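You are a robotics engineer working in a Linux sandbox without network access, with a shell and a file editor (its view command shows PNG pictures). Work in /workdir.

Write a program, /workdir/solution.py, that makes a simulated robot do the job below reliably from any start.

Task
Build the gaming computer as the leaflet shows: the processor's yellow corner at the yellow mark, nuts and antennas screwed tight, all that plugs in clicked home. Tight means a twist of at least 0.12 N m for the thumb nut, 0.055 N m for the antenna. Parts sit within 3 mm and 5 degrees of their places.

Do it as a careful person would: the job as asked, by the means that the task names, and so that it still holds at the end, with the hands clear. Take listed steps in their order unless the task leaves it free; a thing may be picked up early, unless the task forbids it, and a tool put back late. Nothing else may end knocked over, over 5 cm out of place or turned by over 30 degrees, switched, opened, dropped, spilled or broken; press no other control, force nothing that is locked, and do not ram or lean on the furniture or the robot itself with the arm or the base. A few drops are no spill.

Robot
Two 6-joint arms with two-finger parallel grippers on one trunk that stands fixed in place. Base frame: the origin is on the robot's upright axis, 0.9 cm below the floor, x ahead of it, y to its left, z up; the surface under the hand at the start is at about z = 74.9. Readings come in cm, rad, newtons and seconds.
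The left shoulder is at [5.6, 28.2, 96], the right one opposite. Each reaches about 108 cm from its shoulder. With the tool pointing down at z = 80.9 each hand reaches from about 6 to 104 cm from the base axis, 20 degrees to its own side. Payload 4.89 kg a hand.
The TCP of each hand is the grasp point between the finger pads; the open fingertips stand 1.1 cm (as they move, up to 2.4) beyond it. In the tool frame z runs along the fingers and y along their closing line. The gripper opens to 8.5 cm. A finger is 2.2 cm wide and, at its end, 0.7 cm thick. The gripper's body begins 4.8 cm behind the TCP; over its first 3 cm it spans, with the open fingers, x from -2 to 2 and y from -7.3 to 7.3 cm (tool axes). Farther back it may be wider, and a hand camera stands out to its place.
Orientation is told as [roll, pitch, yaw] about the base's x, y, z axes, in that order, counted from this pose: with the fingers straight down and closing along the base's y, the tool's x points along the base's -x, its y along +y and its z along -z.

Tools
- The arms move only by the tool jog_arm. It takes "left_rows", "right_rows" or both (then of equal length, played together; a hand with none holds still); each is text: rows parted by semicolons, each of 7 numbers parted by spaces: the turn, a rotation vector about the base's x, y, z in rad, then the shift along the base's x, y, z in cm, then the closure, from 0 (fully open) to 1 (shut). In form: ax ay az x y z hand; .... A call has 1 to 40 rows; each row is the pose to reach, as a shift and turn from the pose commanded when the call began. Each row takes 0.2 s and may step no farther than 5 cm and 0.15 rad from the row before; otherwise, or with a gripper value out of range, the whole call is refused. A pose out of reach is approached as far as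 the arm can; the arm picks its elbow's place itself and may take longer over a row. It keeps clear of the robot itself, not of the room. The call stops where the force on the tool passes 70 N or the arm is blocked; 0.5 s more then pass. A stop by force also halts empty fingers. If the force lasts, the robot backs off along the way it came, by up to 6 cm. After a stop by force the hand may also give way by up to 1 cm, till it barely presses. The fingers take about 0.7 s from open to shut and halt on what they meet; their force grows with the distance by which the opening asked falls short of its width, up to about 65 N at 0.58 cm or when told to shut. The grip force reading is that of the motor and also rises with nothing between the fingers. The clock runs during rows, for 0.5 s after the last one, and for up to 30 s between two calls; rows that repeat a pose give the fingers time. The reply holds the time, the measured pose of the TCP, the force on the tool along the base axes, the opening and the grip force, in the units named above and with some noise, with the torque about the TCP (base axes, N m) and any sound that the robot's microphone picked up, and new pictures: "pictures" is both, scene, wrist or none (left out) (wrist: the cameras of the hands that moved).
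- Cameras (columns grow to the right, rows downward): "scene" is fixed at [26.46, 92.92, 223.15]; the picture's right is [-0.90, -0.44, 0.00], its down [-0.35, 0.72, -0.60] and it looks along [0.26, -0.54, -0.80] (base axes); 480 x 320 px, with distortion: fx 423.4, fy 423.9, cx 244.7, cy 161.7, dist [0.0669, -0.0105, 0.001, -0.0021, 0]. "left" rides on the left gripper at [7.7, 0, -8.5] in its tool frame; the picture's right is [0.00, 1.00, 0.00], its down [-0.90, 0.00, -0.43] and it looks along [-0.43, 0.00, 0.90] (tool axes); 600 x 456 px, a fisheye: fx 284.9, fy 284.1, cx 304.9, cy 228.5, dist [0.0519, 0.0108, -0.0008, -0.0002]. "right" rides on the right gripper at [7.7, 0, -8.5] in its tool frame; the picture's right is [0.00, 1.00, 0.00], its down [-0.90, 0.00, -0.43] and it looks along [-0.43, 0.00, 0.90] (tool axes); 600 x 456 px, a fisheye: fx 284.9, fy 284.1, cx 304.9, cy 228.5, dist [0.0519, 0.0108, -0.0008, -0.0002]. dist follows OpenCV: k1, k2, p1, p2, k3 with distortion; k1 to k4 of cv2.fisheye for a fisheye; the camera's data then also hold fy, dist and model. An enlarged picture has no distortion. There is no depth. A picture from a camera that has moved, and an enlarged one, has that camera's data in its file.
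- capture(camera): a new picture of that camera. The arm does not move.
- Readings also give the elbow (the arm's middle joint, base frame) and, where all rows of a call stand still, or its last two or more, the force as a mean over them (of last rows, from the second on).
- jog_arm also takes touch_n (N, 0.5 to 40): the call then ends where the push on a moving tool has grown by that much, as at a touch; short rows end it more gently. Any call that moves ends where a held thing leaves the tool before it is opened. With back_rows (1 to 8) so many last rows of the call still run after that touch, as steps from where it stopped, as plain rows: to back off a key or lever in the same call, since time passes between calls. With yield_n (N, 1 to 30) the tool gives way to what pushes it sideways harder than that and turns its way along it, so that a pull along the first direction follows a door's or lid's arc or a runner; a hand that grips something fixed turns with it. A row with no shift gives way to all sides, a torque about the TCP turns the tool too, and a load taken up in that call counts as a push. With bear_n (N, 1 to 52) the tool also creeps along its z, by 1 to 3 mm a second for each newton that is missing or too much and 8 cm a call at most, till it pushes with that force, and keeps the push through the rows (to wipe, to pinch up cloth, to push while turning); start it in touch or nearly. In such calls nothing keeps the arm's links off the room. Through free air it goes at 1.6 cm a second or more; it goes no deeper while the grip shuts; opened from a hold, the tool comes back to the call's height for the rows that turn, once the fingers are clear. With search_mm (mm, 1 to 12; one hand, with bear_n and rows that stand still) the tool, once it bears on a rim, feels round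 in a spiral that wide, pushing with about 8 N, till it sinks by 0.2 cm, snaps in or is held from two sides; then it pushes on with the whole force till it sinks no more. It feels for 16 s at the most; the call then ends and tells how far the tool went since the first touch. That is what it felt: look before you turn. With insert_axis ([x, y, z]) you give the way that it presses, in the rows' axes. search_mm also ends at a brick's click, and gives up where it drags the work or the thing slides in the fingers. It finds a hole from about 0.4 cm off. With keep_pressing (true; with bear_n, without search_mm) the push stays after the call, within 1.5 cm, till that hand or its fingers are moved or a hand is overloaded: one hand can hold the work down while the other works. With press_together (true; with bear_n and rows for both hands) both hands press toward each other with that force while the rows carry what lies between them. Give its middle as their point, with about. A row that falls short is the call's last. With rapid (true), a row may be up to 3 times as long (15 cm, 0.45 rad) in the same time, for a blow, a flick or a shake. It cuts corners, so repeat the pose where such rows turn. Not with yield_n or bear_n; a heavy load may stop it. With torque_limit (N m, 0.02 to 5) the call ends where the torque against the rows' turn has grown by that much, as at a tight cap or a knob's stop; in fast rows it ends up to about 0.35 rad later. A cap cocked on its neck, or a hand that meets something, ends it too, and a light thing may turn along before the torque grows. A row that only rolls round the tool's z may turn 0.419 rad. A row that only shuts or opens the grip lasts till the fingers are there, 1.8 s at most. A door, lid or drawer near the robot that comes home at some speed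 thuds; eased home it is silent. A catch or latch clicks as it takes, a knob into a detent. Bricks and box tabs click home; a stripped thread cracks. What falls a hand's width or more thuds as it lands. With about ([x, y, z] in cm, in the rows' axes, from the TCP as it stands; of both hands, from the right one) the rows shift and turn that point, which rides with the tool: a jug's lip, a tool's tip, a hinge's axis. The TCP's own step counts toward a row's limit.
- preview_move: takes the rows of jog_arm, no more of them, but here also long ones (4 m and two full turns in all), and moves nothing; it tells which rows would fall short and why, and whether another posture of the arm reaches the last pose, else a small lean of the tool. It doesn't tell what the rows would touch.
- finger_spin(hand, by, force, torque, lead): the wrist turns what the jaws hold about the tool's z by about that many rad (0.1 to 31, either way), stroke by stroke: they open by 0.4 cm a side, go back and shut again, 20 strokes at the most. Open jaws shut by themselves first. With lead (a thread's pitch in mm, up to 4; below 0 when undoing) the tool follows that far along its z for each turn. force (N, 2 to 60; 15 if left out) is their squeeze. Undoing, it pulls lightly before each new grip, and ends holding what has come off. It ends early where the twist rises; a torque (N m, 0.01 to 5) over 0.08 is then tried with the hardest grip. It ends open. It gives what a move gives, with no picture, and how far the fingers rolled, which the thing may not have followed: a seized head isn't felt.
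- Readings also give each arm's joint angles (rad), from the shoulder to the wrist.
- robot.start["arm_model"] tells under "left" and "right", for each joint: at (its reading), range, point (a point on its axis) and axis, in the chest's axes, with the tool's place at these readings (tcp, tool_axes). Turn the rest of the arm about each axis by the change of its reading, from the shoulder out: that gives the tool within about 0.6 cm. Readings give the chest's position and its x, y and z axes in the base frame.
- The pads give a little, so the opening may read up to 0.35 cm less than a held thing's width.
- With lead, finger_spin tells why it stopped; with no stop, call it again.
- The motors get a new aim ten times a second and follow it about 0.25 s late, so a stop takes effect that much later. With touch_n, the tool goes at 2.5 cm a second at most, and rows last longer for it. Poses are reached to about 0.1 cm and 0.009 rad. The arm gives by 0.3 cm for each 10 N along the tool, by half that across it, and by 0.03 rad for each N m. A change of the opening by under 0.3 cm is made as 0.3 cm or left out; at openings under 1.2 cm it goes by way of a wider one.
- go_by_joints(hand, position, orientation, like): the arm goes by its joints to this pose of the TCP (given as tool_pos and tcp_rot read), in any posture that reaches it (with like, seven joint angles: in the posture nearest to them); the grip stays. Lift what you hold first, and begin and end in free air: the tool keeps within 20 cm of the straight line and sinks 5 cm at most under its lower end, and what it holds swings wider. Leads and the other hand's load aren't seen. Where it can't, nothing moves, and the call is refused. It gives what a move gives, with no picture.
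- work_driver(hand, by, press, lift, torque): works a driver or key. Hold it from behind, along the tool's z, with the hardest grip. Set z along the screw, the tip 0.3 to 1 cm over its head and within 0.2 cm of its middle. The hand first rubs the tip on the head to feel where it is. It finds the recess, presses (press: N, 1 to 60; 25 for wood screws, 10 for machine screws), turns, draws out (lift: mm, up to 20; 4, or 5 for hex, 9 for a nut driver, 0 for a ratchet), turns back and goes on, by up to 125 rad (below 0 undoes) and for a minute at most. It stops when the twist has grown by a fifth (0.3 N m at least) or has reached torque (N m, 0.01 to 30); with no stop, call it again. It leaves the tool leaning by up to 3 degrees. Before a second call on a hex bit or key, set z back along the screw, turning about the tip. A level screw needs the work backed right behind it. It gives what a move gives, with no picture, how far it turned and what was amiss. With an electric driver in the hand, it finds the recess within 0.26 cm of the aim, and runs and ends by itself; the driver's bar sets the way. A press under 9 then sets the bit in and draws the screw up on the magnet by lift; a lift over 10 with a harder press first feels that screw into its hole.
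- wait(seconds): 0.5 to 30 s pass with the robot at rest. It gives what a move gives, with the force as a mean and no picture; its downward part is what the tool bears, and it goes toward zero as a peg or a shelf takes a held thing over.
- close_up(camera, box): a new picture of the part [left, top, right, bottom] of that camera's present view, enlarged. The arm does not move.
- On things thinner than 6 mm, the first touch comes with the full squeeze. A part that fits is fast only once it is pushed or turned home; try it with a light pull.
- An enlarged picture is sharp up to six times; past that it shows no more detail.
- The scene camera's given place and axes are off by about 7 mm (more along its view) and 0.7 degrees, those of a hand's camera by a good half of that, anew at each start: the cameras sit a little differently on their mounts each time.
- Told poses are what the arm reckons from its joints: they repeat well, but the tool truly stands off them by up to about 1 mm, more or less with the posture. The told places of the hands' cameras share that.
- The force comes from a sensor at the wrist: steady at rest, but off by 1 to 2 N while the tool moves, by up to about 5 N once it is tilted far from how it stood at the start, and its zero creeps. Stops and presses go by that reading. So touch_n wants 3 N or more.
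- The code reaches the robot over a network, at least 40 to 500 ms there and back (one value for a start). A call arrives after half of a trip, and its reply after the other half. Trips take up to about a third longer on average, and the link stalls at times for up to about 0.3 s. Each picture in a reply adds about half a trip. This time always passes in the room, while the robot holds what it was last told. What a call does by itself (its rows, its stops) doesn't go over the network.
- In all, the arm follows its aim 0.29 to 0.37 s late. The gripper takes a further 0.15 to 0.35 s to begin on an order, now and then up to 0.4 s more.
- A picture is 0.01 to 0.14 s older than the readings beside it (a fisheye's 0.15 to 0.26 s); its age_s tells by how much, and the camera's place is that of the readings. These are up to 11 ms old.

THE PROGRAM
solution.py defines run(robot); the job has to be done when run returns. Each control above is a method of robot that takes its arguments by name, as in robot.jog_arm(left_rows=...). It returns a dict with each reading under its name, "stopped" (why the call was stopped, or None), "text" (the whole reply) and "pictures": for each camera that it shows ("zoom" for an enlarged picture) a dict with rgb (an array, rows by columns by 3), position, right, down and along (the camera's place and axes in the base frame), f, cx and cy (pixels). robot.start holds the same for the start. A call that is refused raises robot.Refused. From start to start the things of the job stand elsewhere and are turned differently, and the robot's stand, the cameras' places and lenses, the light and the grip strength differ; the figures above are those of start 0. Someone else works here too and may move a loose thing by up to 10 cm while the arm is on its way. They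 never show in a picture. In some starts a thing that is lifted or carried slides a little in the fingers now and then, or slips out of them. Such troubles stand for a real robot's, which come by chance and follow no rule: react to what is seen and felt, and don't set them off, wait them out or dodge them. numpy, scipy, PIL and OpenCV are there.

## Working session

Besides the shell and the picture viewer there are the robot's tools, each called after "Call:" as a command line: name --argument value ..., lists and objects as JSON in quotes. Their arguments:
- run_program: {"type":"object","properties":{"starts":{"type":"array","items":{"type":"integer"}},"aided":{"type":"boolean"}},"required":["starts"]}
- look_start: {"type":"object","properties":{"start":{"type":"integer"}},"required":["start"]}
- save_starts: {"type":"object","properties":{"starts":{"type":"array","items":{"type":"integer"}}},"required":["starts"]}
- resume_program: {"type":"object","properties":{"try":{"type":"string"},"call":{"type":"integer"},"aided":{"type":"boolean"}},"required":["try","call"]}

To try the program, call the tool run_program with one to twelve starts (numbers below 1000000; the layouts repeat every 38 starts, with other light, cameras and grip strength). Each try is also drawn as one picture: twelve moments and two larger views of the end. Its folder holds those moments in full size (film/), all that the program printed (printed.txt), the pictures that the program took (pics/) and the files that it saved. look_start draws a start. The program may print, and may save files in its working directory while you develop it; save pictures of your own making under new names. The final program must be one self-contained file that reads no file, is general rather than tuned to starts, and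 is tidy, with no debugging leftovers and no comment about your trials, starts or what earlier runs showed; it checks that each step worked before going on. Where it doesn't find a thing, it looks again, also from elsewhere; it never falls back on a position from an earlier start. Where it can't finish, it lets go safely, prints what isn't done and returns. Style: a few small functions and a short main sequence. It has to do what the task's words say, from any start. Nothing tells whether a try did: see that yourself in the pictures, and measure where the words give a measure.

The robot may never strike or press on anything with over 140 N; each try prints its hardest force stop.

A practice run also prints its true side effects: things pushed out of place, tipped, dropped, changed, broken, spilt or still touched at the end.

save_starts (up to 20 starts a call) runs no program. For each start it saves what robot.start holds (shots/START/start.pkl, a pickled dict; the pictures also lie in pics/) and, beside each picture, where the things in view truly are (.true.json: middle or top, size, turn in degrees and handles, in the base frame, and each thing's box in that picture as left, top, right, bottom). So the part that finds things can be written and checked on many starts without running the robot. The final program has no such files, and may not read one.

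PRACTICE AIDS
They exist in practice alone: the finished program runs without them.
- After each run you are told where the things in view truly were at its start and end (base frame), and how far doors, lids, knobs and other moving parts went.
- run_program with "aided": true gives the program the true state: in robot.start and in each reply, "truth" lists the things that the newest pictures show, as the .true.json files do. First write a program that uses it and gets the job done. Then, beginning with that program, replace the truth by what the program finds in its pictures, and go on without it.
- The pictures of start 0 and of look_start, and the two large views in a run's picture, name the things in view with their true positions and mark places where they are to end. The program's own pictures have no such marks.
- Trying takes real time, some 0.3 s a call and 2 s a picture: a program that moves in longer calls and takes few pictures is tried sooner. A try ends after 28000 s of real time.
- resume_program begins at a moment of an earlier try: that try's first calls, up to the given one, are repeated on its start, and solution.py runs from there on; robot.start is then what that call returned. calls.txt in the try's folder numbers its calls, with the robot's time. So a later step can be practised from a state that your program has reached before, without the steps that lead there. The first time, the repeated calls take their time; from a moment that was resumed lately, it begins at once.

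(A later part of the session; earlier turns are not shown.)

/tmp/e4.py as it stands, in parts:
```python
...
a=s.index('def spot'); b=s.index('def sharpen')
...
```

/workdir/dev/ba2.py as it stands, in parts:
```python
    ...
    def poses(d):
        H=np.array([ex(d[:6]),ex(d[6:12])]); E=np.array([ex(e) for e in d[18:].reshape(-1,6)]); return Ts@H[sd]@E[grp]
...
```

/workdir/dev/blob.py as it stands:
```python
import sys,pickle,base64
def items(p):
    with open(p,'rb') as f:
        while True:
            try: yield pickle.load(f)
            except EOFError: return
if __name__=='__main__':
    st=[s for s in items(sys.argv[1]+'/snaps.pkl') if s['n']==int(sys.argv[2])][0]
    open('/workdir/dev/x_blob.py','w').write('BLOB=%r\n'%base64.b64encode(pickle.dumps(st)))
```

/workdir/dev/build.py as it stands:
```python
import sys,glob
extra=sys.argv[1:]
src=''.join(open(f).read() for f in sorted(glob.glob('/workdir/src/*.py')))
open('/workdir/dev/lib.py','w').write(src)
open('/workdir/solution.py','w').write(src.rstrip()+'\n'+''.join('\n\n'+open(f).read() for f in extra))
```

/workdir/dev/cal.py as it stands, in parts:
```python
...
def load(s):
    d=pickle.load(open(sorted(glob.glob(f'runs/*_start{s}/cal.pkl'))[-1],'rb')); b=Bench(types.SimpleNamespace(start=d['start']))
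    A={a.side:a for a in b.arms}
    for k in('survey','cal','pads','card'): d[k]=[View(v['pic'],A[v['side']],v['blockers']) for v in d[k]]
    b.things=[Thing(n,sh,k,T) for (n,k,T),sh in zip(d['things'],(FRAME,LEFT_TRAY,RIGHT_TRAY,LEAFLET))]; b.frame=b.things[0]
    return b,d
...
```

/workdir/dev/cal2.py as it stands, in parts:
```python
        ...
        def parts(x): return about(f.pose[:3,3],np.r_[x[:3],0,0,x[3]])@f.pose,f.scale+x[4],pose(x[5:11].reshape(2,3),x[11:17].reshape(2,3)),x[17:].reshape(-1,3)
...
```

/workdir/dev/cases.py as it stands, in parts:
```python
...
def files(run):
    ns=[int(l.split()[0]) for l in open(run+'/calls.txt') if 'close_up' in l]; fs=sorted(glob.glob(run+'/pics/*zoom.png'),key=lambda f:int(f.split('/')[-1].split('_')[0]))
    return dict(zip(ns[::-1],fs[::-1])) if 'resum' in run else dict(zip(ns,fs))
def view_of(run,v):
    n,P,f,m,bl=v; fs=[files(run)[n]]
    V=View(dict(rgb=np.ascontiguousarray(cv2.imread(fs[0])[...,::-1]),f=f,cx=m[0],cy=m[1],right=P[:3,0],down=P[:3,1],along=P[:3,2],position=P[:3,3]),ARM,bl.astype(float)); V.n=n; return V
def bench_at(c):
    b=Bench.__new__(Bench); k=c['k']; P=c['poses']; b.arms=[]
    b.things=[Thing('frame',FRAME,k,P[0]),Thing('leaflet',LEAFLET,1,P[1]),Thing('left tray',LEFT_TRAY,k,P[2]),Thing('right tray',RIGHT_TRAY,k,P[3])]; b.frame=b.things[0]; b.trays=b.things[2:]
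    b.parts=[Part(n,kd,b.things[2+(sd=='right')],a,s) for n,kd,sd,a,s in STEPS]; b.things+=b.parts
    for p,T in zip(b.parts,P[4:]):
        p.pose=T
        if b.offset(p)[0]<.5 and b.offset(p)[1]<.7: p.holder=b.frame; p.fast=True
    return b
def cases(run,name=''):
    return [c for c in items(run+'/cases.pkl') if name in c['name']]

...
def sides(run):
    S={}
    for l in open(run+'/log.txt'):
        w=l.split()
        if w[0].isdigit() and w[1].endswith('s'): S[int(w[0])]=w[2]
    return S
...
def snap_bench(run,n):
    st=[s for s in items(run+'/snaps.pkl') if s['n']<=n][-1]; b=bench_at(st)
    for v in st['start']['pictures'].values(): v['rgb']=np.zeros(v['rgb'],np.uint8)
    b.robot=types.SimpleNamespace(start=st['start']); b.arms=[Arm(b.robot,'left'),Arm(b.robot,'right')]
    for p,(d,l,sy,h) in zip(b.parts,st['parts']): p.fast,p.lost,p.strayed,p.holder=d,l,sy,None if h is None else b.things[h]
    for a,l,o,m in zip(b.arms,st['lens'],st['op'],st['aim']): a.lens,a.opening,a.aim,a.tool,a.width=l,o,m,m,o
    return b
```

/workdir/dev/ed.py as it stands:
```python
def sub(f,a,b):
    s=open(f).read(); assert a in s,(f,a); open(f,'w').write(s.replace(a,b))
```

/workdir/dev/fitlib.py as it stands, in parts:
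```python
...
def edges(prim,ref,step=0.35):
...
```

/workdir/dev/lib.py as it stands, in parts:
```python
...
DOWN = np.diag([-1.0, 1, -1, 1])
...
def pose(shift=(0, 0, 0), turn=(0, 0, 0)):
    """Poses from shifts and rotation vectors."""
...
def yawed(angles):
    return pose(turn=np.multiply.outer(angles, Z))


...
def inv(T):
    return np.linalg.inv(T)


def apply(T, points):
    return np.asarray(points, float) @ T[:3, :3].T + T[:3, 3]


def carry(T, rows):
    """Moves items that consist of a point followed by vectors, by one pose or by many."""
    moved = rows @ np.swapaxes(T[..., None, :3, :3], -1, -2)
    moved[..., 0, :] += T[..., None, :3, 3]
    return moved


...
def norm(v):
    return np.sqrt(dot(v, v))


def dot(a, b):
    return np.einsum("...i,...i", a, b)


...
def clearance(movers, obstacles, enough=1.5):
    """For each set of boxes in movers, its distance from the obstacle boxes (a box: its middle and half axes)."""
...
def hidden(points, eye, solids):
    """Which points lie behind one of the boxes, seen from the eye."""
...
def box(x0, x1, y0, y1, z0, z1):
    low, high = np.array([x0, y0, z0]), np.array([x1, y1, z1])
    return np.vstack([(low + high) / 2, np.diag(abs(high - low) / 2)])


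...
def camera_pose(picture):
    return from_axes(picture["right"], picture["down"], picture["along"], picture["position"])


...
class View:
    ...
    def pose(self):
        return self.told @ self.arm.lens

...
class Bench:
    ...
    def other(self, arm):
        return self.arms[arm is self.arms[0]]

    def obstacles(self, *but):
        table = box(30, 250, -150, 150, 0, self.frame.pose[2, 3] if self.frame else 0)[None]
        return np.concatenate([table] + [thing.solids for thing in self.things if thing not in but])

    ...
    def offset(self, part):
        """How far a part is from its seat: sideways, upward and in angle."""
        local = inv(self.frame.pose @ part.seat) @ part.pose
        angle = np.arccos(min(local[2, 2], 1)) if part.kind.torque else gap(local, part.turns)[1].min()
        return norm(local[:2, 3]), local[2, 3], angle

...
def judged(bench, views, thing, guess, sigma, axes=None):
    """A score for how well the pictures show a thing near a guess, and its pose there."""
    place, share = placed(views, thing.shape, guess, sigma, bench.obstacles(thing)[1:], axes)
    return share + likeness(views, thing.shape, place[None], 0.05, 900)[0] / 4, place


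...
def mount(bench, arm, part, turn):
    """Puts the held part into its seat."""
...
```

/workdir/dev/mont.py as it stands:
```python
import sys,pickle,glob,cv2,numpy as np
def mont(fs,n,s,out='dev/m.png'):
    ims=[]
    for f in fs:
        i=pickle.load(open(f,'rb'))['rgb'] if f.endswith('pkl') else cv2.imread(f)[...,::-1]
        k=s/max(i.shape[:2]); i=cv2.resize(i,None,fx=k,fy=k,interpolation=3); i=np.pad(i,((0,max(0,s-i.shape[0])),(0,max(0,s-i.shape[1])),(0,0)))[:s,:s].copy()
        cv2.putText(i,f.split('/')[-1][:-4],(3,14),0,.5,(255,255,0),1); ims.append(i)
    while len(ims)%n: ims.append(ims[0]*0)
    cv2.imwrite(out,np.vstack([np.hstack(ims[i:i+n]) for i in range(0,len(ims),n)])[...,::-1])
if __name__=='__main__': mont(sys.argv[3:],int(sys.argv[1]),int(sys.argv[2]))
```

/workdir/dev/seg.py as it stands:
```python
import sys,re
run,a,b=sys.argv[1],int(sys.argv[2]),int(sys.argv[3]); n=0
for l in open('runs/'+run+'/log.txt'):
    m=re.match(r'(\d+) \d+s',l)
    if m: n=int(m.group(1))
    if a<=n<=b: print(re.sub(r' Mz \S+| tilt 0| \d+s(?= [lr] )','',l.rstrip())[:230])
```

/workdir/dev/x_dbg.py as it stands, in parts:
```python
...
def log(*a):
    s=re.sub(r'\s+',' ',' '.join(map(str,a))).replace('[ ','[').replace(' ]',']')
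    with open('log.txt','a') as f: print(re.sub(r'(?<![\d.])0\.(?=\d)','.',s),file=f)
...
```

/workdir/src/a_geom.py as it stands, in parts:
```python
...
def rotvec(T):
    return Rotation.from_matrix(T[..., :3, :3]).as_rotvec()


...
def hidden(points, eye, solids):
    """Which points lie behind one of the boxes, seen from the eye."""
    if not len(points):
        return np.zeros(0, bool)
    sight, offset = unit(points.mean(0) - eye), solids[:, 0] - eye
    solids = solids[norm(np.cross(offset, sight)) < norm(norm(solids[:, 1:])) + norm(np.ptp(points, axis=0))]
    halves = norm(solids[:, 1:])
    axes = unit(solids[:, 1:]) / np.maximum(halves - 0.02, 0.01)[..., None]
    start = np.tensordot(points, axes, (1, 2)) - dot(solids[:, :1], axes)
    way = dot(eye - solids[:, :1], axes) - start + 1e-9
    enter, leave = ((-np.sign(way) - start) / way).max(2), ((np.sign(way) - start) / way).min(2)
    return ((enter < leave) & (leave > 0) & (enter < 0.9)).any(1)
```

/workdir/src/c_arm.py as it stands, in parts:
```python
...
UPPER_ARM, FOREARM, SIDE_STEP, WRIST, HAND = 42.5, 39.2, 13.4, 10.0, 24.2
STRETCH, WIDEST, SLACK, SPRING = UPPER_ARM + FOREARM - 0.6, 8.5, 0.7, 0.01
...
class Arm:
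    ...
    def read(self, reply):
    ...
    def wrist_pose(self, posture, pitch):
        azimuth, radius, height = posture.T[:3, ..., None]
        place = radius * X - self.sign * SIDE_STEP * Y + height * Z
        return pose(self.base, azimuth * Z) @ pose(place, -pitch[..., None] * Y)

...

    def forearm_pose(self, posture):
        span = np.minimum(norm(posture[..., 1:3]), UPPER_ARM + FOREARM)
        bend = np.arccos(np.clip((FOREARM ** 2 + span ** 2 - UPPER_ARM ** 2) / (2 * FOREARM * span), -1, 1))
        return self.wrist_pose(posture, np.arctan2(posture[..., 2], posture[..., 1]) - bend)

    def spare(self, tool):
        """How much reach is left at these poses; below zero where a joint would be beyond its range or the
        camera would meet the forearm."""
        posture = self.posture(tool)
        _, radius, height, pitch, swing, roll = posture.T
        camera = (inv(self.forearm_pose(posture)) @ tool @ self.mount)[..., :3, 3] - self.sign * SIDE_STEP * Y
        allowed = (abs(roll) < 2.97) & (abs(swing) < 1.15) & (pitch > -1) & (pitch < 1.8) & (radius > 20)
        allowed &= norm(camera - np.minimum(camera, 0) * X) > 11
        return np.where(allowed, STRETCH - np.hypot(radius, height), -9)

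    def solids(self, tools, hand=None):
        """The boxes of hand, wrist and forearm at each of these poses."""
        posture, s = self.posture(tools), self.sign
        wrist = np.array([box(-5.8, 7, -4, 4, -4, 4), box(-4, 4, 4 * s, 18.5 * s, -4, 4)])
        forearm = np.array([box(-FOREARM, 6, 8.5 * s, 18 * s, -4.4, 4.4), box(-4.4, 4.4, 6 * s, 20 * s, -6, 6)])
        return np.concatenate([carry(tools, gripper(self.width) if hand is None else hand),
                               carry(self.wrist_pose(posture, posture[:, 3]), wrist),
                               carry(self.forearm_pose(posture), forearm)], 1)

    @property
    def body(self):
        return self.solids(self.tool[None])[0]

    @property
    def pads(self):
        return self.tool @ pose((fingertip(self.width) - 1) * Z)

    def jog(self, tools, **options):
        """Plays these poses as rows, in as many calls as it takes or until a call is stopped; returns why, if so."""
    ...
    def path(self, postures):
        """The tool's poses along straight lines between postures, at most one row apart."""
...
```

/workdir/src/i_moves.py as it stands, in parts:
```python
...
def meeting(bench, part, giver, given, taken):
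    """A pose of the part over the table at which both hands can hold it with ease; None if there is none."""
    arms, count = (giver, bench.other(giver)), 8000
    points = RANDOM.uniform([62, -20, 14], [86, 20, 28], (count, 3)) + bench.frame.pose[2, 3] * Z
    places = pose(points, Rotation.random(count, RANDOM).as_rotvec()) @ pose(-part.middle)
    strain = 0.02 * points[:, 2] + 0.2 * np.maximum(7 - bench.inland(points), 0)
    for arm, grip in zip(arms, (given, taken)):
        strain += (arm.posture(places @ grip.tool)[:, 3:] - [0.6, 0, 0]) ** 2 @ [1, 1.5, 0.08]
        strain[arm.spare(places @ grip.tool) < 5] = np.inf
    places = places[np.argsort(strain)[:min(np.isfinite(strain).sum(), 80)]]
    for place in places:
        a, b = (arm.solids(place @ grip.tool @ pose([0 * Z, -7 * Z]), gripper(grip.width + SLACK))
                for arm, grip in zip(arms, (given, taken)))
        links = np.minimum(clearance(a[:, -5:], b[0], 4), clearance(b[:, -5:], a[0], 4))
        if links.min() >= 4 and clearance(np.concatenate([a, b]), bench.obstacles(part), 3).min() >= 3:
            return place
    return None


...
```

View /workdir/dev/m.png

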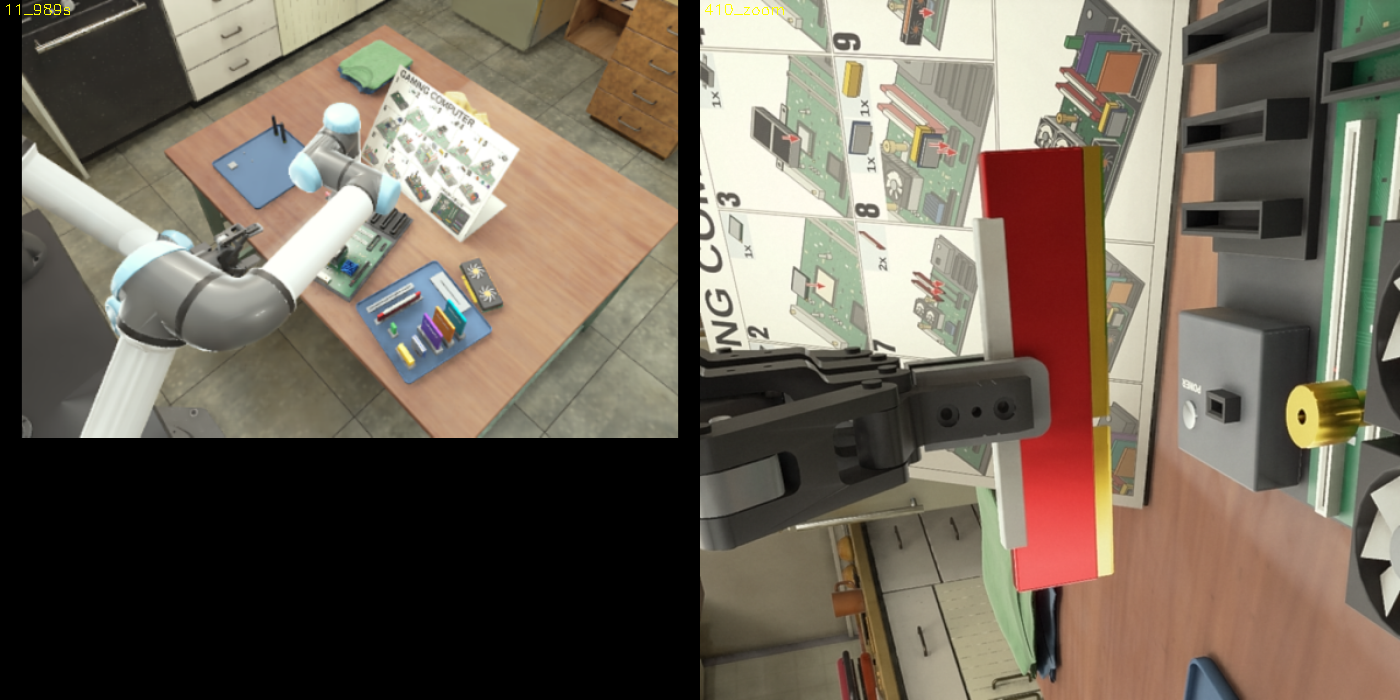

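```bash
cd /workdir && python - <<'EOF'
import sys; sys.path.insert(0,'dev')
from ed import sub
sub('src/c_arm.py','''    @property
    def body(self):''','''    def upper_arm(self, tools):
        """The boxes of upper arm and elbow at each of these poses."""
        posture, s = self.posture(tools), self.sign
        elbow = self.forearm_pose(posture) @ pose(-FOREARM * X)
        rise = np.arctan2(elbow[:, 2, 3] - self.base[2], dot(elbow[:, :3, 3] - self.base, yawed(posture[:, 0])[:, :3, 0]))
        shoulder = self.wrist_pose(posture * [1, 0, 0, 0, 0, 0], rise)
        return carry(shoulder, np.array([box(0, UPPER_ARM, -5.5, 5.5, -5.5, 5.5),
                                         box(UPPER_ARM - 6, UPPER_ARM + 6, -8 * s, 18 * s, -6, 6)]))

    @property
    def body(self):''')
EOF
python dev/build.py && cat > /tmp/t.py <<'EOF'
import sys; sys.path.insert(0,'/workdir/dev')
from cases import *
import re
def allb(a,T): return np.concatenate([a.solids(T[None]),a.upper_arm(T[None])],1)
for run in sorted(glob.glob('/workdir/runs/02[01]_*')):
    out=[]
    for c in cases(run):
        if c.get('kind')!='side': continue
        b=snap_bench(run,c['n']); S=sides(run); sd=S[max(k for k in S if k<c['n'])]; o=b.arms[sd=='r']; a=b.other(o)
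        To=c['views'][0][1]@inv(o.mount@o.lens); Ta=c['axes']@pose(-1.3*Z)
        out.append('%d:%.1f'%(c['n'],clearance(o.upper_arm(To[None]),allb(a,Ta)[0],30)[0]))
        if run.endswith('021_start20'):
            for p,r in (([41.19,-7.89,107.98],[-1.037,-0.9416,1.3615]),([50.31,-6.85,103.87],[-0.9499,-1.0654,1.4291])):
                T=pose(p,r)@DOWN; print(o.posture(T),a.posture(Ta),clearance(allb(o,T)[0][-8:,None],allb(a,Ta)[0],30))
    print(run[-11:],*out)
EOF
python /tmp/t.py
```

```text
/020_start0 240:30.0 292:20.0
020_start14
020_start17 154:13.6 181:11.2
020_start18 107:12.4 136:10.5 153:30.0 193:30.0
020_start21 126:30.0 206:24.2
020_start22 188:26.8
020_start23 177:22.1
020_start24 61:22.3
020_start25 169:30.0 197:30.0
/020_start5 248:14.5 274:9.8 320:23.8
/020_start7 109:13.9 166:15.8 192:30.0 274:23.1
/020_start9 249:19.4 276:14.8
/021_start1
021_start10
021_start11 455:28.8 469:30.0
021_start12 379:24.2
021_start15 84:15.0 360:30.0 384:29.8 509:30.0 514:30.0 519:21.4 532:30.0 546:22.4 637:30.0 664:20.8 754:20.1
021_start16 150:15.0 256:16.6 434:30.0 460:30.0 682:30.0
021_start19 459:30.0 538:24.9 546:19.5 560:30.0 566:27.9
[ 0.866 29.948 10.124  1.112 -0.845  1.281] [-0.405 69.677 20.251  0.004  0.003  0.964] [19.88  12.615 16.959 19.307 24.046 21.229 30.    30.   ]
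[ 0.638 33.178  5.275  1.242 -0.498  1.411] [-0.405 69.677 20.251  0.004  0.003  0.964] [17.568 15.074 17.055 25.108 28.302 25.399 29.108 26.72 ]
021_start20 187:28.9
/021_start3 468:18.1 585:26.8 591:29.4 605:21.3 781:30.0
/021_start4 38:29.5 64:16.3 185:30.0 275:29.8
/021_start7 341:30.0 347:30.0 371:30.0 557:29.0 631:30.0
/021_start8 388:14.6 632:14.5 660:30.0
```

```bash
cd /workdir && cat > /tmp/t.py <<'EOF'
import sys; sys.path.insert(0,'/workdir/dev')
from cases import *
def allb(a,T): return np.concatenate([a.solids(T[None]),a.upper_arm(T[None])],1)
run='/workdir/runs/021_start20'
c=[c for c in cases(run) if c['kind']=='grip'][-1]; b=snap_bench(run,c['n']); o,a=b.arms; Ta=c['axes']@pose(-1.3*Z)
j=json.load(open(files(run)[361][:-3]+'json')); T0=camera_pose(j)@inv(o.mount)
for T in (T0,pose([41.19,-7.89,107.98],[-1.037,-0.9416,1.3615])@DOWN,pose([50.31,-6.85,103.87],[-0.9499,-1.0654,1.4291])@DOWN):
    print(o.posture(T),a.posture(Ta),clearance(allb(o,T)[0][-8:,None],allb(a,Ta)[0],30))
print(o.upper_arm(T[None])[0,:,0],a.upper_arm(Ta[None])[0,:,0])
EOF
python /tmp/t.py
```

```text
[-0.796 55.422 -4.33   0.994  1.032  2.019] [ 0.35  70.934 19.222  0.005  0.005  1.509] [15.491 10.659 14.771 15.736 16.053 13.549 16.921 11.421]
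[-1.062 43.669 10.503  1.033  0.96   2.089] [ 0.35  70.934 19.222  0.005  0.005  1.509] [ 0.538 -0.537  7.21   9.997 11.225  9.214 30.    30.   ]
[-0.937 48.993  6.158  1.031  0.985  2.036] [ 0.35  70.934 19.222  0.005  0.005  1.509] [ 9.475  0.356  4.583 10.52  12.43   9.622 26.247 24.26 ]
[[  2.061  24.735 113.819]
 [ 12.947  18.368 131.638]] [[ 16.713 -23.832 109.649]
 [ 33.727 -22.951 123.297]]
```

```bash
cd /workdir && python - <<'EOF'
import sys,re; sys.path.insert(0,'dev')
from ed import sub
s=open('src/c_arm.py').read()
i=s.index('    def upper_arm'); j=s.index('    @property\n    def body')
s=s[:i]+s[j:]
i=s.index('    def forearm_pose'); j=s.index('    def spare')
s=s[:i]+'''    def links(self, posture):
        """The poses of the upper arm, at the shoulder, and of the forearm, at the wrist."""
        span = np.clip(norm(posture[..., 1:3]), 5, STRETCH)
        slope = np.arctan2(posture[..., 2], posture[..., 1])
        up, down = (np.arccos((a ** 2 + span ** 2 - b ** 2) / (2 * a * span))
                    for a, b in ((UPPER_ARM, FOREARM), (FOREARM, UPPER_ARM)))
        return self.wrist_pose(posture * [1, 0, 0, 0, 0, 0], slope + up), self.wrist_pose(posture, slope - down)

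'''+s[j:]
open('src/c_arm.py','w').write(s)
sub('src/c_arm.py','inv(self.forearm_pose(posture))','inv(self.links(posture)[1])')
sub('src/c_arm.py','''"""The boxes of hand, wrist and forearm at each of these poses."""''','''"""The boxes of the hand and the arm at each of these poses."""''')
sub('src/c_arm.py','''        return np.concatenate([carry(tools, gripper''','''        upper_arm = np.array([box(0, 37, -5.5, 5.5, -5.5, 5.5), box(36, UPPER_ARM + 6, -8 * s, 18 * s, -6, 6)])
        return np.concatenate([carry(tools, gripper''')
sub('src/c_arm.py','carry(self.forearm_pose(posture), forearm)], 1)','*map(carry, self.links(posture), (upper_arm, forearm))], 1)')
sub('src/i_moves.py','clearance(a[:, -5:], b[0], 4), clearance(b[:, -5:], a[0], 4)','clearance(a[:, -7:], b[0], 4), clearance(b[:, -7:], a[0], 4)')
EOF
python dev/build.py; python dev/seg.py 021_start4 268 304 | cut -c1-150 | grep -v miss
```

```text
268 l 2 [86.59 27.22 76.46] F [.7 .6 .4] w 4.76 79.3
269 l 7 [86.56 27.19 79.52] F [.9 .3 .2] w 4.76 79.7
270 l 14 [72.83 9.3 89.03] F [1.4 1.5 1.1] w 4.76 79.7
watch frame .49/.79 [0. .02 -.01] [0. 0. 0.] TRUE [.02 0. -.39]
in_grip .00/.17 [0. 0. 0.] [0. -0. -0.] TRUE [-.14 -0. -.36]
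273 r 19 [64.04 -4.01 93.54] F [-.3 .9 .7] w 8.53 .1
275 r 19 [41.95 -51.96 111.97] F [.1 -.3 -.3] w 8.53 .2
aside .46/.67 .19/.48 [-.17 -.02 -.31] [-.2 -0. 0.] TRUE [.03 .02 -.04] tilt 1
in_grip .00/.37 [0. 0. 0.] [-0. 0. 0.] TRUE [.03 .02 -.04] tilt 1
276 l 4 [72.96 9.3 83.85] F [1.5 .7 .5] w 4.76 79.2
watch frame .45/.64 [.04 .01 .03] [0. 0. 0.] TRUE [-.02 -.01 -.42]
in_grip .00/.40 [0. -0. 0.] [-0. -0. 0.] TRUE [.08 .01 -.06] tilt 1
279 l 3 [72.97 9.31 83.18] F [1. 0. .5] w 4.76 79.4
280 l 2 [73.04 9.33 82.78] F [1.1 1.3 .8] w 4.76 79.2
281 l 6 bear_n=8 [73.07 9.3 82.34] F [-1.2 1.9 7.6] w 4.76 79.5
height [.09 .23 .01]
282 l 24 bear_n=8 [73.09 9.32 82.35] F [1.3 3.1 8.8] w 4.76 79.2
height [.1 .24 .01]
283 l 6 bear_n=22 [73.12 9.27 82.32] F [-2. 4.9 22.6] w 4.76 79.5
height [.17 .21 .02]
284 l 24 bear_n=22 [73.22 9.25 82.29] F [-1.2 -1.4 24.] w 4.76 79.5
height [.29 .18 .02]
285 l 6 bear_n=37 [73.26 9.27 82.18] F [1.5 1.4 37.4] w 4.76 79.7
height [.31 .07 .02]
286 l 6 bear_n=52 [73.27 9.27 82.13] F [-4.6 1.1 51.9] w 4.76 79.7
height [.33 .02 .02]
287 l 6 bear_n=1.5 [72.99 9.26 82.19] F [2.1 -1.4 1.6] w 4.76 79.3
height [.07 .08 .01]
288 l 2 [73. 9.32 82.14] F [1.6 .9 .9] w 5.51 .0
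289 l 3 [72.99 9.33 83.09] F [1.4 .7 0.] w 5.51 .0
290 l 2 [72.99 9.34 84.6] F [.9 1.7 -.3] w 5.51 .1
watch frame .45/.64 [-.01 -.02 -0.] [0. 0. -0.] TRUE [-0. .02 -.41]
watch first fan .64/1.18 .73/1.27 [.13 -.03 .14] [.2 -1.5 .5] TRUE [-.08 .04 .05] tilt 2
offset [.15 .14 .03] False
snap 292
293 l 14 [72.87 9.39 89.82] F [1. -.1 -.6] w .0 61.1
watch frame .44/.82 [-.03 0. -.01] [0. 0. 0.] TRUE [.03 .01 -.4]
295 l 4 [72.82 9.36 83.83] F [.5 0. 1.] w .0 61.1
296 l 6 bear_n=20 [72.84 9.35 83.06] F [-3.4 3. 19.1] w .0 61.3
297 l 6 bear_n=36 [72.85 9.35 83.04] F [-7. 2.8 35.5] w .0 61.4
298 l 6 bear_n=52 [72.84 9.35 83.03] F [-8.9 3.4 52.7] w .0 71.4
299 l 11 [72.85 9.35 83.03] F [-10.2 3.7 58.4] w .0 71.3
300 l 6 bear_n=1.5 [72.86 9.37 83.07] F [1.1 1.6 1.] w .0 61.3
301 l 2 [72.86 9.36 83.61] F [1.6 1. 0.] w .0 61.0
302 l 2 [72.86 9.37 85.11] F [.9 .7 .6] w .0 61.5
watch frame .37/.57 [.02 0. 0.] [0. 0. -0.] TRUE [.01 .01 -.4]
watch first fan .55/.98 .67/1.10 [.21 -.12 .02] [0. -3.8 .9] TRUE [-.05 .12 .07] tilt 4
offset [.29 .02 .07] False
TROUBLE 304 first fan it does not sit right
snap 304
```

```bash
cd /workdir && python dev/mont.py 3 500 runs/021_start4/w0273_fan.jpg runs/021_start4/a0276_fan.jpg $(ls runs/021_start4/w02[789]*_fan.jpg | tail -2) runs/021_start4/w0304_fan.jpg runs/021_start3/w0361_fan.jpg 2>&1 | tail -1; ls runs/021_start4/[wa]0[23]*_fan.jpg | xargs -n1 basename | tr '\n' ' '
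```

```text
TypeError: 'NoneType' object is not subscriptable
a0275_fan.jpg w0263_fan.jpg w0265_fan.jpg w0272_fan.jpg w0275_fan.jpg w0278_fan.jpg w0292_fan.jpg w0304_fan.jpg 
```

```bash
cd /workdir/runs/021_start4 && python ../../dev/mont.py 3 520 a0275_fan.jpg w0278_fan.jpg w0292_fan.jpg w0304_fan.jpg ../021_start3/w0361_fan.jpg $(ls ../021_start3/w03[345]*_fan.jpg | tail -1)
```

```text
(no output)
```

View /workdir/dev/m.png

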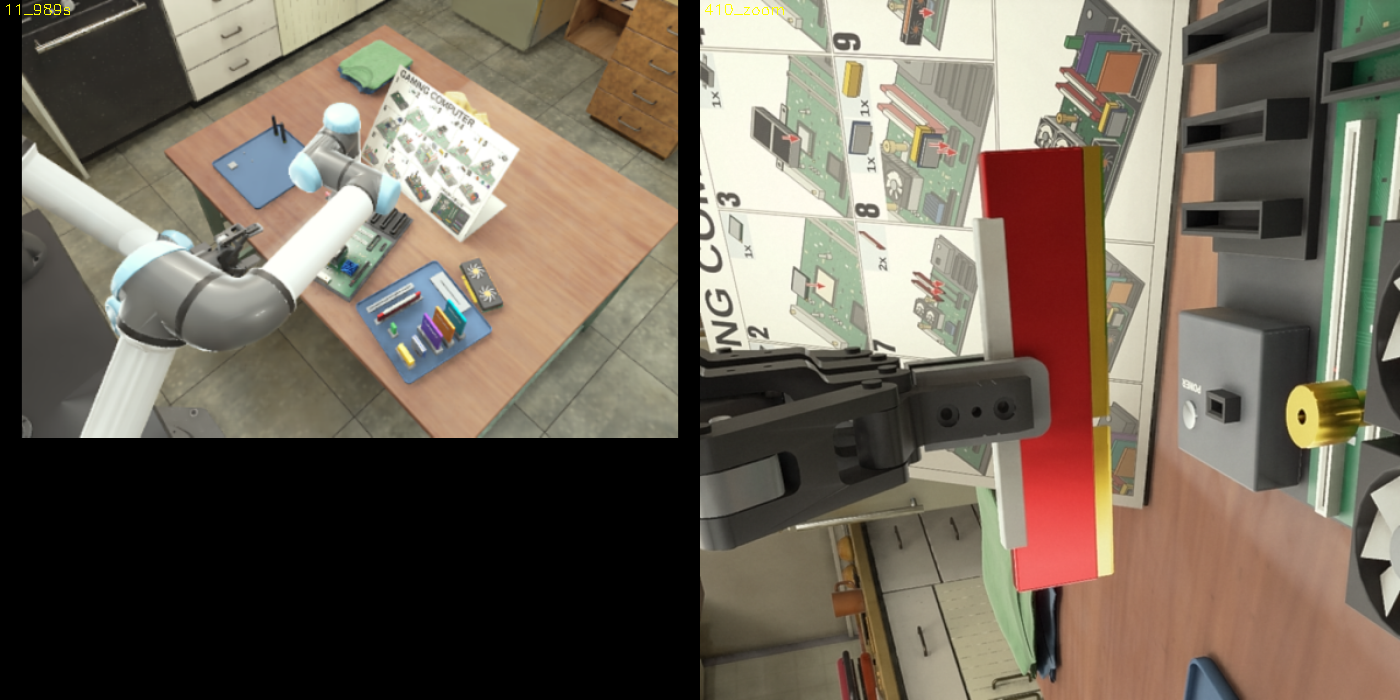

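```bash
cd /workdir && R=runs/021_start4; sed -i "s#'dev/m.png'#'/workdir/dev/m.png'#" dev/mont.py; python dev/mont.py 3 520 $R/a0275_fan.jpg $R/w0278_fan.jpg $R/w0292_fan.jpg $R/w0304_fan.jpg runs/021_start3/w0361_fan.jpg $(ls runs/021_start3/w03[345]*_fan.jpg | tail -1)
```

```text
(no output)
```

View /workdir/dev/m.png

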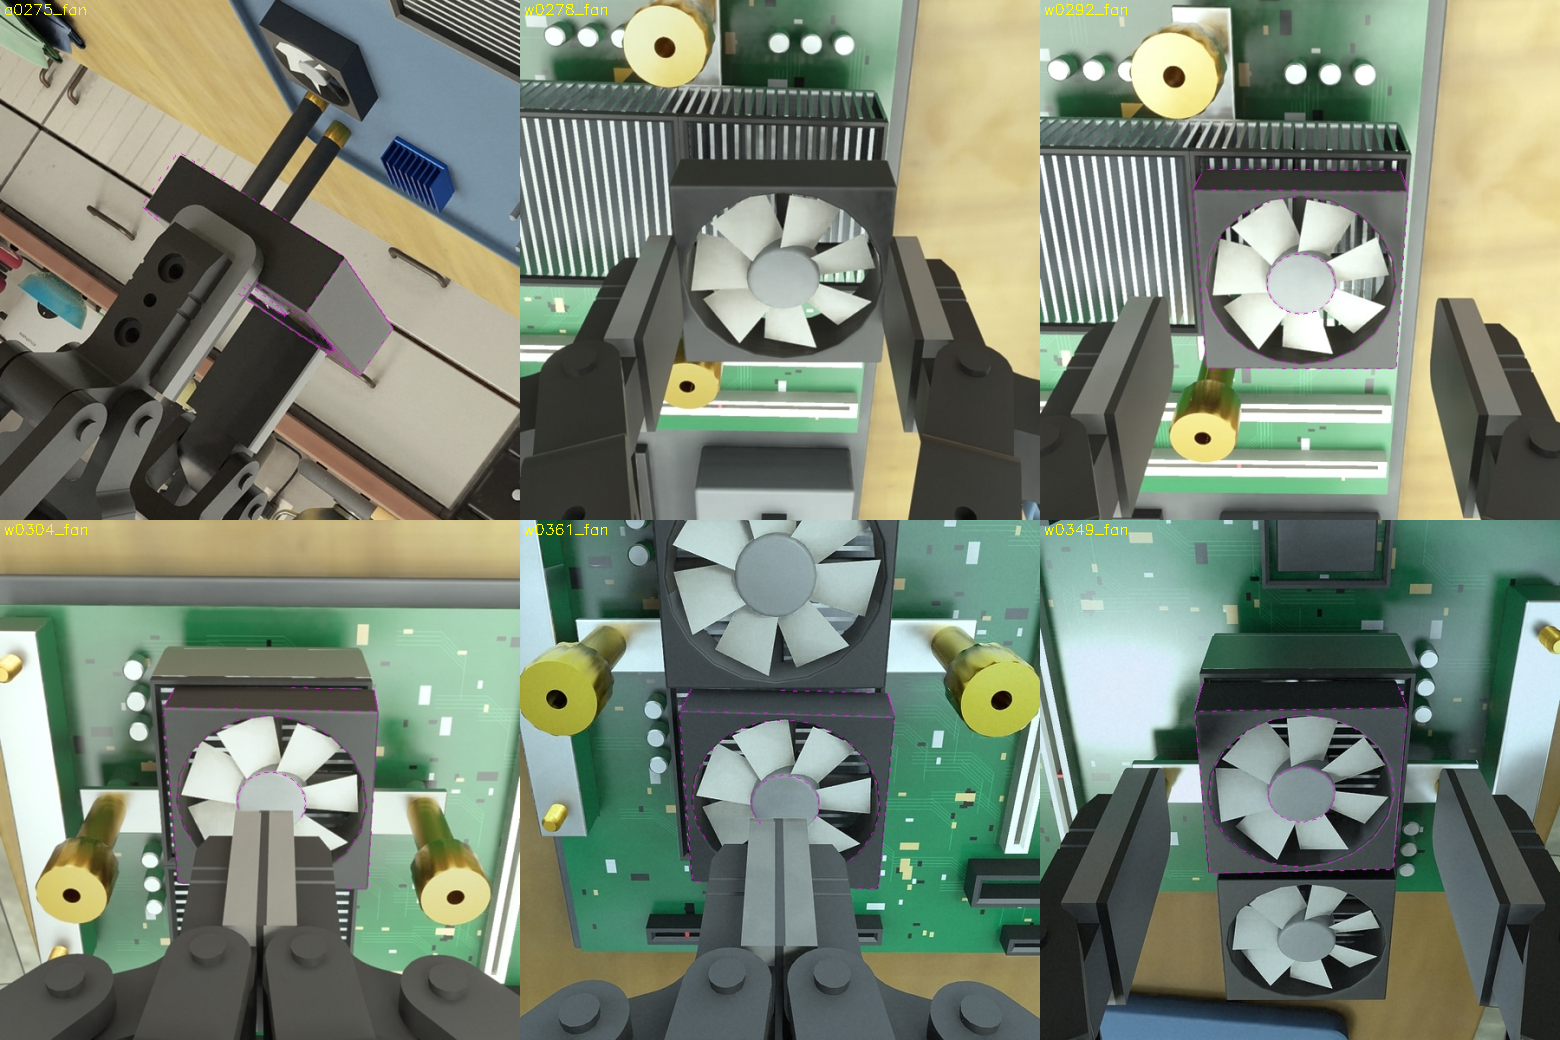

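```bash
cd /workdir && grep -c "in_grip .00/" runs/021_*/log.txt | tr '\n' ' '; cat > /tmp/t.py <<'EOF'
import sys; sys.path.insert(0,'/workdir/dev')
from cases import *
run='/workdir/runs/021_start4'
c=[c for c in cases(run,'fan') if c['kind']=='grip'][-1]; b=bench_at(c); p=b.parts[4]; v=view_of(run,c['views'][0])
pts=apply(p.pose,p.shape.edges[:,0])
for nm,S in (('arm',v.blockers),('obs',b.obstacles(p)[1:])):
  for i,s in enumerate(S):
    h=hidden(pts,v.pose[:3,3],s[None]).mean()
    if h>.1: print(nm,i,len(S),h,s[0],norm(s[1:]))
print(v.pose[:3,3])
EOF
python /tmp/t.py
cat > dev/comp.py <<'EOF'
import sys,re,glob,numpy as np
np.set_printoptions(precision=4,suppress=True)
rows=[]
for run in glob.glob('runs/019_*')+glob.glob('runs/020_*'):
    prev=None
    for l in open(run+'/log.txt'):
        m=re.match(r'\d+ \d+s ([lr]) (\d+) (.*?)\[(.*?)\] F \[(.*?)\]',l)
        if not m: continue
        p,F=(np.array(m.group(i).split(),float) for i in (4,5))
        if 'bear_n' in m.group(3) and 'search' not in m.group(3) and prev is not None and prev[2] and 'row' not in l:
            s=1 if m.group(1)=='l' else -1; d=p-[6,42*s,96]; R=np.sqrt(d[0]**2+d[1]**2-13.4**2); az=np.arctan2(d[1],d[0])+s*np.arctan2(13.4,R)
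            A=np.array([[np.cos(az),np.sin(az),0],[-s*np.sin(az),s*np.cos(az),0],[0,0,1]])
            rows.append(np.r_[A@(p-prev[0]),A@(F-prev[1]),R])
        prev=(p,F,'bear_n' in m.group(3) and 'search' not in m.group(3))
D=np.array(rows); print(len(D))
for lo,hi in ((50,68),(68,76),(76,84),(84,110)):
    d=D[(D[:,6]>lo)&(D[:,6]<=hi)&(abs(D[:,5])>5)]
    for k in (0,1):
        c=np.linalg.lstsq(d[:,[3+k,5]],d[:,k],rcond=None)[0]; e=np.linalg.lstsq(d[:,[k,5]],d[:,3+k],rcond=None)[0]
        print(lo,hi,len(d),'rt'[k],'disp=',c,'res %.3f'%np.std(d[:,k]-d[:,[3+k,5]]@c),' inverse',np.array([1/e[0],-e[1]/e[0]]),'held F/Fz %.2f'%e[1])
EOF
python dev/comp.py
```

```text
runs/021_start1/log.txt:0 runs/021_start10/log.txt:0 runs/021_start11/log.txt:0 runs/021_start12/log.txt:2 runs/021_start15/log.txt:0 runs/021_start16/log.txt:0 runs/021_start19/log.txt:0 runs/021_start20/log.txt:0 runs/021_start3/log.txt:0 runs/021_start4/log.txt:9 runs/021_start7/log.txt:0 runs/021_start8/log.txt:0 arm 13 40 1.0 [64.972  8.298 93.86 ] [1.8  1.6  1.95]
[65.08   8.605 93.24 ]
576
50 68 176 r disp= [0.0116 0.0036] res 0.020  inverse [0.0349 0.0101] held F/Fz -0.29
50 68 176 t disp= [ 0.0035 -0.0002] res 0.012  inverse [ 0.0659 -0.002 ] held F/Fz 0.03
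68 76 38 r disp= [0.0137 0.0042] res 0.025  inverse [0.039 0.011] held F/Fz -0.28
68 76 38 t disp= [ 0.0052 -0.0001] res 0.018  inverse [ 0.0781 -0.0024] held F/Fz 0.03
76 84 117 r disp= [0.0046 0.0019] res 0.031  inverse [0.0485 0.0135] held F/Fz -0.28
76 84 117 t disp= [ 0.0006 -0.0002] res 0.021  inverse [ 0.3217 -0.0105] held F/Fz 0.03
84 110 164 r disp= [0.0025 0.0008] res 0.034  inverse [0.0792 0.0187] held F/Fz -0.24
84 110 164 t disp= [ 0.005  -0.0002] res 0.024  inverse [ 0.0816 -0.0021] held F/Fz 0.03
```

```bash
cd /workdir && python - <<'EOF'
import sys; sys.path.insert(0,'dev')
from ed import sub
sub('src/a_geom.py','(enter < leave) & (leave > 0) & (enter < 0.9)','(enter < leave) & (leave > 0) & (leave < 1) & (enter < 0.9)')
EOF
python dev/build.py; cat > /tmp/t.py <<'EOF'
import sys,re; sys.path.insert(0,'/workdir/dev')
from cases import *
np.set_printoptions(precision=2)
for run in sorted(glob.glob('/workdir/runs/021_*')):
    b=snap_bench(run,100); print(run[-7:],'mount',*[a.mount[:3,3].round(1) for a in b.arms])
    L=open(run+'/log.txt').read().split('\n')
    for c in cases(run,'fan'):
        if c['kind']!='grip' or c['sigma'][0]>.06: continue
        b=bench_at(c); p=[p for p in b.parts if p.name==c['name']][0]; v=view_of(run,c['views'][0]); co=b.parts[1]
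        if b.offset(p)[1]>3: continue
        s,P=judged(b,[v],co,co.pose,[.07,.07,.02,0,0,.01]); D=P@inv(co.pose); seat=(b.frame.pose@p.seat)[:3,3]
        s2,Q=judged(b,[v],p,p.pose,c['sigma'],c['axes'])
        i=[k for k,l in enumerate(L) if l.startswith('%d '%(c['n']+1))][0]; H=[l[7:] for l in L[i:i+8] if l.startswith('height')]
        print('  ',c['n'],'%.2f'%s,(apply(D,seat)-seat)[:2],'%.1f'%np.degrees(rotvec(D)[2]),'| fan %.2f'%s2,(Q-p.pose)[:2,3],*H[:2],flush=True)
EOF
python /tmp/t.py
```

```text
_start1 mount [ 7.8 -0.  -8.4] [ 7.6 -0.1 -8.4]
   282 0.76 [-0.11  0.06] -0.1 | fan 1.02 [ 0.01 -0.02] [.04 .02 .01] [.01 -0. .01]
   305 0.76 [-0.12  0.11] -0.0 | fan 1.14 [-0.02 -0.  ] [.12 .01 0.] [.12 -.01 .01]
start10 mount [ 7.8 -0.  -8.4] [ 7.6 -0.1 -8.4]
   262 0.83 [-0.08 -0.11] 0.1 | fan 1.04 [ 0. -0.] [.13 .18 .01] [.21 .13 .02]
   300 0.92 [-0.1   0.01] 0.0 | fan 1.10 [-0.  0.] [.02 -.09 .01] [.05 -.1 .01]
   321 0.80 [-0.12  0.  ] 0.1 | fan 1.11 [-0.02 -0.  ] [.04 -.07 .01] [.04 -.07 .01]
start11 mount [ 7.8 -0.  -8.4] [ 7.6 -0.1 -8.4]
   268 0.86 [-0.12 -0.1 ] -0.1 | fan 0.89 [0.   0.01] [.03 .04 0.] [.05 -.09 0.]
   290 0.78 [-0.12 -0.09] 0.0 | fan 1.01 [0.   0.01] [.07 .1 .01] [.07 .03 .01]
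start12 mount [ 7.8 -0.  -8.4] [ 7.6 -0.1 -8.4]
   274 0.81 [ 0.   -0.06] -0.2 | fan 1.03 [0.   0.01] [.07 -.02 0.] [.12 -.03 .01]
   297 0.77 [-0.03 -0.11] -0.1 | fan 0.96 [-0.   -0.01] [.07 .07 .01] [.08 .06 .01]
start15 mount [ 7.8  0.  -8.4] [ 7.6 -0.1 -8.4]
   277 0.86 [-0.08  0.  ] 0.1 | fan 0.99 [-0.    0.03] [.04 -.05 0.] [.05 -.06 .01]
   300 0.68 [-0.1   0.13] 0.1 | fan 1.04 [-0.02  0.  ] [.1 .01 .01] [.09 .01 .01]
start16 mount [ 7.8 -0.  -8.4] [ 7.6 -0.1 -8.4]
   366 0.85 [-0.09 -0.05] -0.2 | fan 0.94 [ 0.01 -0.02] [.06 .18 0.] [.11 -.12 .01]
   388 0.73 [-0.1  0.1] -0.1 | fan 1.11 [-0.03  0.  ] [.1 .02 .01] [.1 0. .01]
start19 mount [ 7.8  0.  -8.4] [ 7.6 -0.1 -8.3]
   294 0.80 [-0.05 -0.1 ] -0.1 | fan 0.99 [-0.02 -0.  ] [.08 -.1 0.] [.08 -.1 0.]
   315 0.67 [-0.05 -0.13] 0.1 | fan 1.06 [ 0. -0.] [.07 -.06 .01] [.07 -.06 .01]
start20 mount [ 7.8  0.  -8.4] [ 7.6 -0.1 -8.3]
   289 0.86 [-0.04 -0.08] -0.1 | fan 1.14 [0. 0.] [.07 .01 .01] [.08 -.01 .01]
   313 0.72 [-0.04 -0.11] 0.1 | fan 1.07 [-0.01  0.01] [.04 .02 .01] [.03 .02 .01]
_start3 mount [ 7.8 -0.  -8.4] [ 7.6 -0.1 -8.4]
   303 0.76 [-0.11 -0.1 ] -0.1 | fan 1.15 [-0.01  0.01] [.03 .2 0.] [.05 .03 .01]
   338 0.67 [-0.11 -0.12] 0.0 | fan 1.12 [0.   0.03] [.15 .19 .01] [.21 .16 .02]
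   398 0.77 [-0.07 -0.09] 0.1 | fan 0.81 [-0. -0.] [.05 .29 .01] [.13 .12 .01]
_start4 mount [ 7.8 -0.  -8.4] [ 7.6 -0.1 -8.4]
   278 0.86 [-0.12 -0.09] -0.1 | fan 0.99 [0.1  0.01] [.09 .23 .01] [.1 .24 .01]
_start7 mount [ 7.8  0.  -8.4] [ 7.6 -0.1 -8.4]
   254 0.72 [ 0.19 -0.11] -0.1 | fan 0.94 [ 0.   -0.01] [.12 .06 0.] [.16 .05 .01]
   278 0.74 [ 0.15 -0.03] 0.1 | fan 0.99 [-0.    0.01] [.11 .01 0.] [.14 -.02 .01]
_start8 mount [ 7.8 -0.  -8.4] [ 7.6 -0.1 -8.4]
   294 0.85 [0.07 0.17] 0.1 | fan 1.16 [ 0.01 -0.03] [.07 .04 .01] [.1 .02 .01]
   317 0.70 [0.06 0.17] 0.2 | fan 1.07 [-0.    0.02] [.04 -0. 0.] [.06 -.02 .01]
```

```bash
cd /workdir && python dev/seg.py 021_start11 548 604 | cut -c1-150 | grep -v "miss\|^58[0-9]\|^57[0-9]"; R=runs/021_start11; ls $R/[wa]0[56]*_key.jpg | xargs -n1 basename | tr '\n' ' ';  python dev/mont.py 4 400 $(ls $R/[wa]0[56]*_key.jpg | sed -n '2,4p;9p')
```

```text
548 r 2 [89.37 -7.57 88.61] F [-1. .1 -.6] w 7.36 .1
===== flash key 548
snap 548
plan right mount .7 z [0. .38 -.92] w 1.72
549 r 19 [69.07 -29.56 88.01] F [.2 -.6 2.] w 2.36 .0
watch flash key .75/1.26 [.17 -.01 0.] [0. 0. -0.]
551 r 4 [69.18 -29.58 83.1] F [.6 -.8 1.2] w 2.36 .1
watch flash key .67/1.12 .70/1.09 [0. -.02 -0.] [0. -0. 0.]
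553 r 2 [69.21 -29.59 81.52] F [.3 -1. 1.3] w 2.36 .2
554 r 8 touch_n=4 [69.17 -29.58 79.08] F [.3 -1.2 1.3] w 2.36 .1
555 r 2 [69.17 -29.58 79.08] F [.3 -1.3 1.4] w 1.72 41.8
556 r 7 [69.21 -29.58 82.02] F [.3 -.8 .8] w 1.72 41.8
557 r 21 [87.17 2.52 90.68] F [-1.1 .1 .2] w 1.72 42.7
watch frame .33/.54 .32/.56 [.05 -0. .01] [0. 0. -.1] TRUE [-.03 .01 -.34]
in_grip .49/.92 [-0. .04 -.02] [.3 -.1 -0.]
560 r 4 [87.27 2.5 84.52] F [-.5 .4 0.] w 1.72 42.4
watch frame .39/.47 .38/.46 [-.02 .02 0.] [0. 0. -0.] TRUE [-.01 -.01 -.34]
in_grip .61/1.07 [0. 0. -0.] [-0. -0. 0.]
563 r 3 [87.28 2.52 83.88] F [-.6 .8 .5] w 1.72 42.0
564 r 2 [87.22 2.51 83.45] F [-.6 1. .4] w 1.72 41.6
565 r 6 bear_n=8 [87.21 2.5 82.86] F [-2.2 -.1 9.3] w 1.72 41.8
height [.07 .65 .01]
566 r 24 bear_n=8 [87.28 2.5 82.87] F [-1.5 .3 8.3] w 1.72 42.8
height [.06 .66 .01]
567 r 6 bear_n=22 [87.27 2.49 82.87] F [-2.7 -.6 23.] w 1.72 42.2
height [.05 .67 .01]
568 r 24 bear_n=22 [87.33 2.49 82.86] F [-2.1 -.3 22.9] w 1.72 42.1
height [.12 .65 .01]
569 r 6 bear_n=1.5 [87.27 2.52 82.84] F [-.2 .5 2.2] w 1.72 42.0
height [.05 .63 .01]
TROUBLE 570 flash key it does not go into its seat
plan right mount .1 z [0. .38 -.92] w 1.72
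watch frame .31/.52 .31/.51 [.03 -.04 -0.] [0. 0. 0.] TRUE [-.04 .03 -.34]
in_grip .63/1.03 [-0. -.01 -.02] [-.2 -.1 -0.]
watch frame .40/.49 .40/.48 [-.02 .02 0.] [0. 0. 0.] TRUE [-.02 .01 -.34]
in_grip .62/1.08 [-0. .01 .01] [0. -0. -0.]
height [.01 .66 .01]
height [.09 .65 .01]
height [.09 .65 .01]
height [.18 .65 .01]
height [.07 .64 .01]
TROUBLE 584 flash key it does not go into its seat
plan right mount .1 z [0. .38 -.92] w 1.72
watch frame .32/.52 .31/.50 [.02 -0. 0.] [0. 0. 0.] TRUE [-.04 .01 -.35]
in_grip .60/1.02 [-0. .01 -0.] [-.3 0. -0.]
watch frame .40/.48 .40/.47 [-.02 .02 -0.] [0. 0. -0.] TRUE [-.01 -.01 -.34]
in_grip .59/1.04 [0. -0. -.02] [-0. -0. -0.]
591 r 3 [87.24 2.55 83.79] F [-.9 .4 .3] w 1.72 41.7
592 r 2 [87.42 2.43 83.48] F [-1.2 .2 -.1] w 1.72 41.6
593 r 6 bear_n=8 [87.43 2.43 82.84] F [-2.6 .1 8.5] w 1.72 41.6
height [.17 .61 0.]
594 r 6 bear_n=22 [87.43 2.42 82.84] F [-5.2 -.3 21.2] w 1.72 42.0
height [.18 .61 .01]
595 r 6 bear_n=37 [87.44 2.4 82.84] F [-5.2 -.1 35.3] w 1.72 42.0
height [.2 .61 .01]
596 r 6 bear_n=52 [87.44 2.38 82.83] F [-7.3 -1.1 52.4] w 1.72 42.1
height [.22 .61 .02]
597 r 6 bear_n=1.5 [87.42 2.43 82.84] F [-.8 .7 2.4] w 1.72 41.5
height [.15 .61 0.]
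598 r 2 [87.42 2.42 82.75] F [-.7 1. -.2] w 2.4 .1
599 r 4 [87.43 2.46 84.84] F [-.4 .6 -.3] w 2.4 .1
600 r 2 [87.4 2.42 86.28] F [-.6 .6 -.8] w 2.4 .0
watch frame .32/.44 .31/.44 [.02 -.03 .02] [0. 0. .1] TRUE [-.04 .03 -.36]
watch flash key .20/.12 .18/.12 [0. 0. 0.] [0. 0. 0.]
TROUBLE 602 flash key the flash key is not where it was
snap 602
603 r 27 [61.75 5.4 103.16] F [.8 -1.6 2.4] w 2.4 .1
604 r 2 [61.75 5.4 103.15] F [1. -1.7 2.4] w 8.53 .0
w0550_key.jpg w0552_key.jpg w0559_key.jpg w0562_key.jpg w0573_key.jpg w0576_key.jpg w0587_key.jpg w0590_key.jpg w0602_key.jpg 
```

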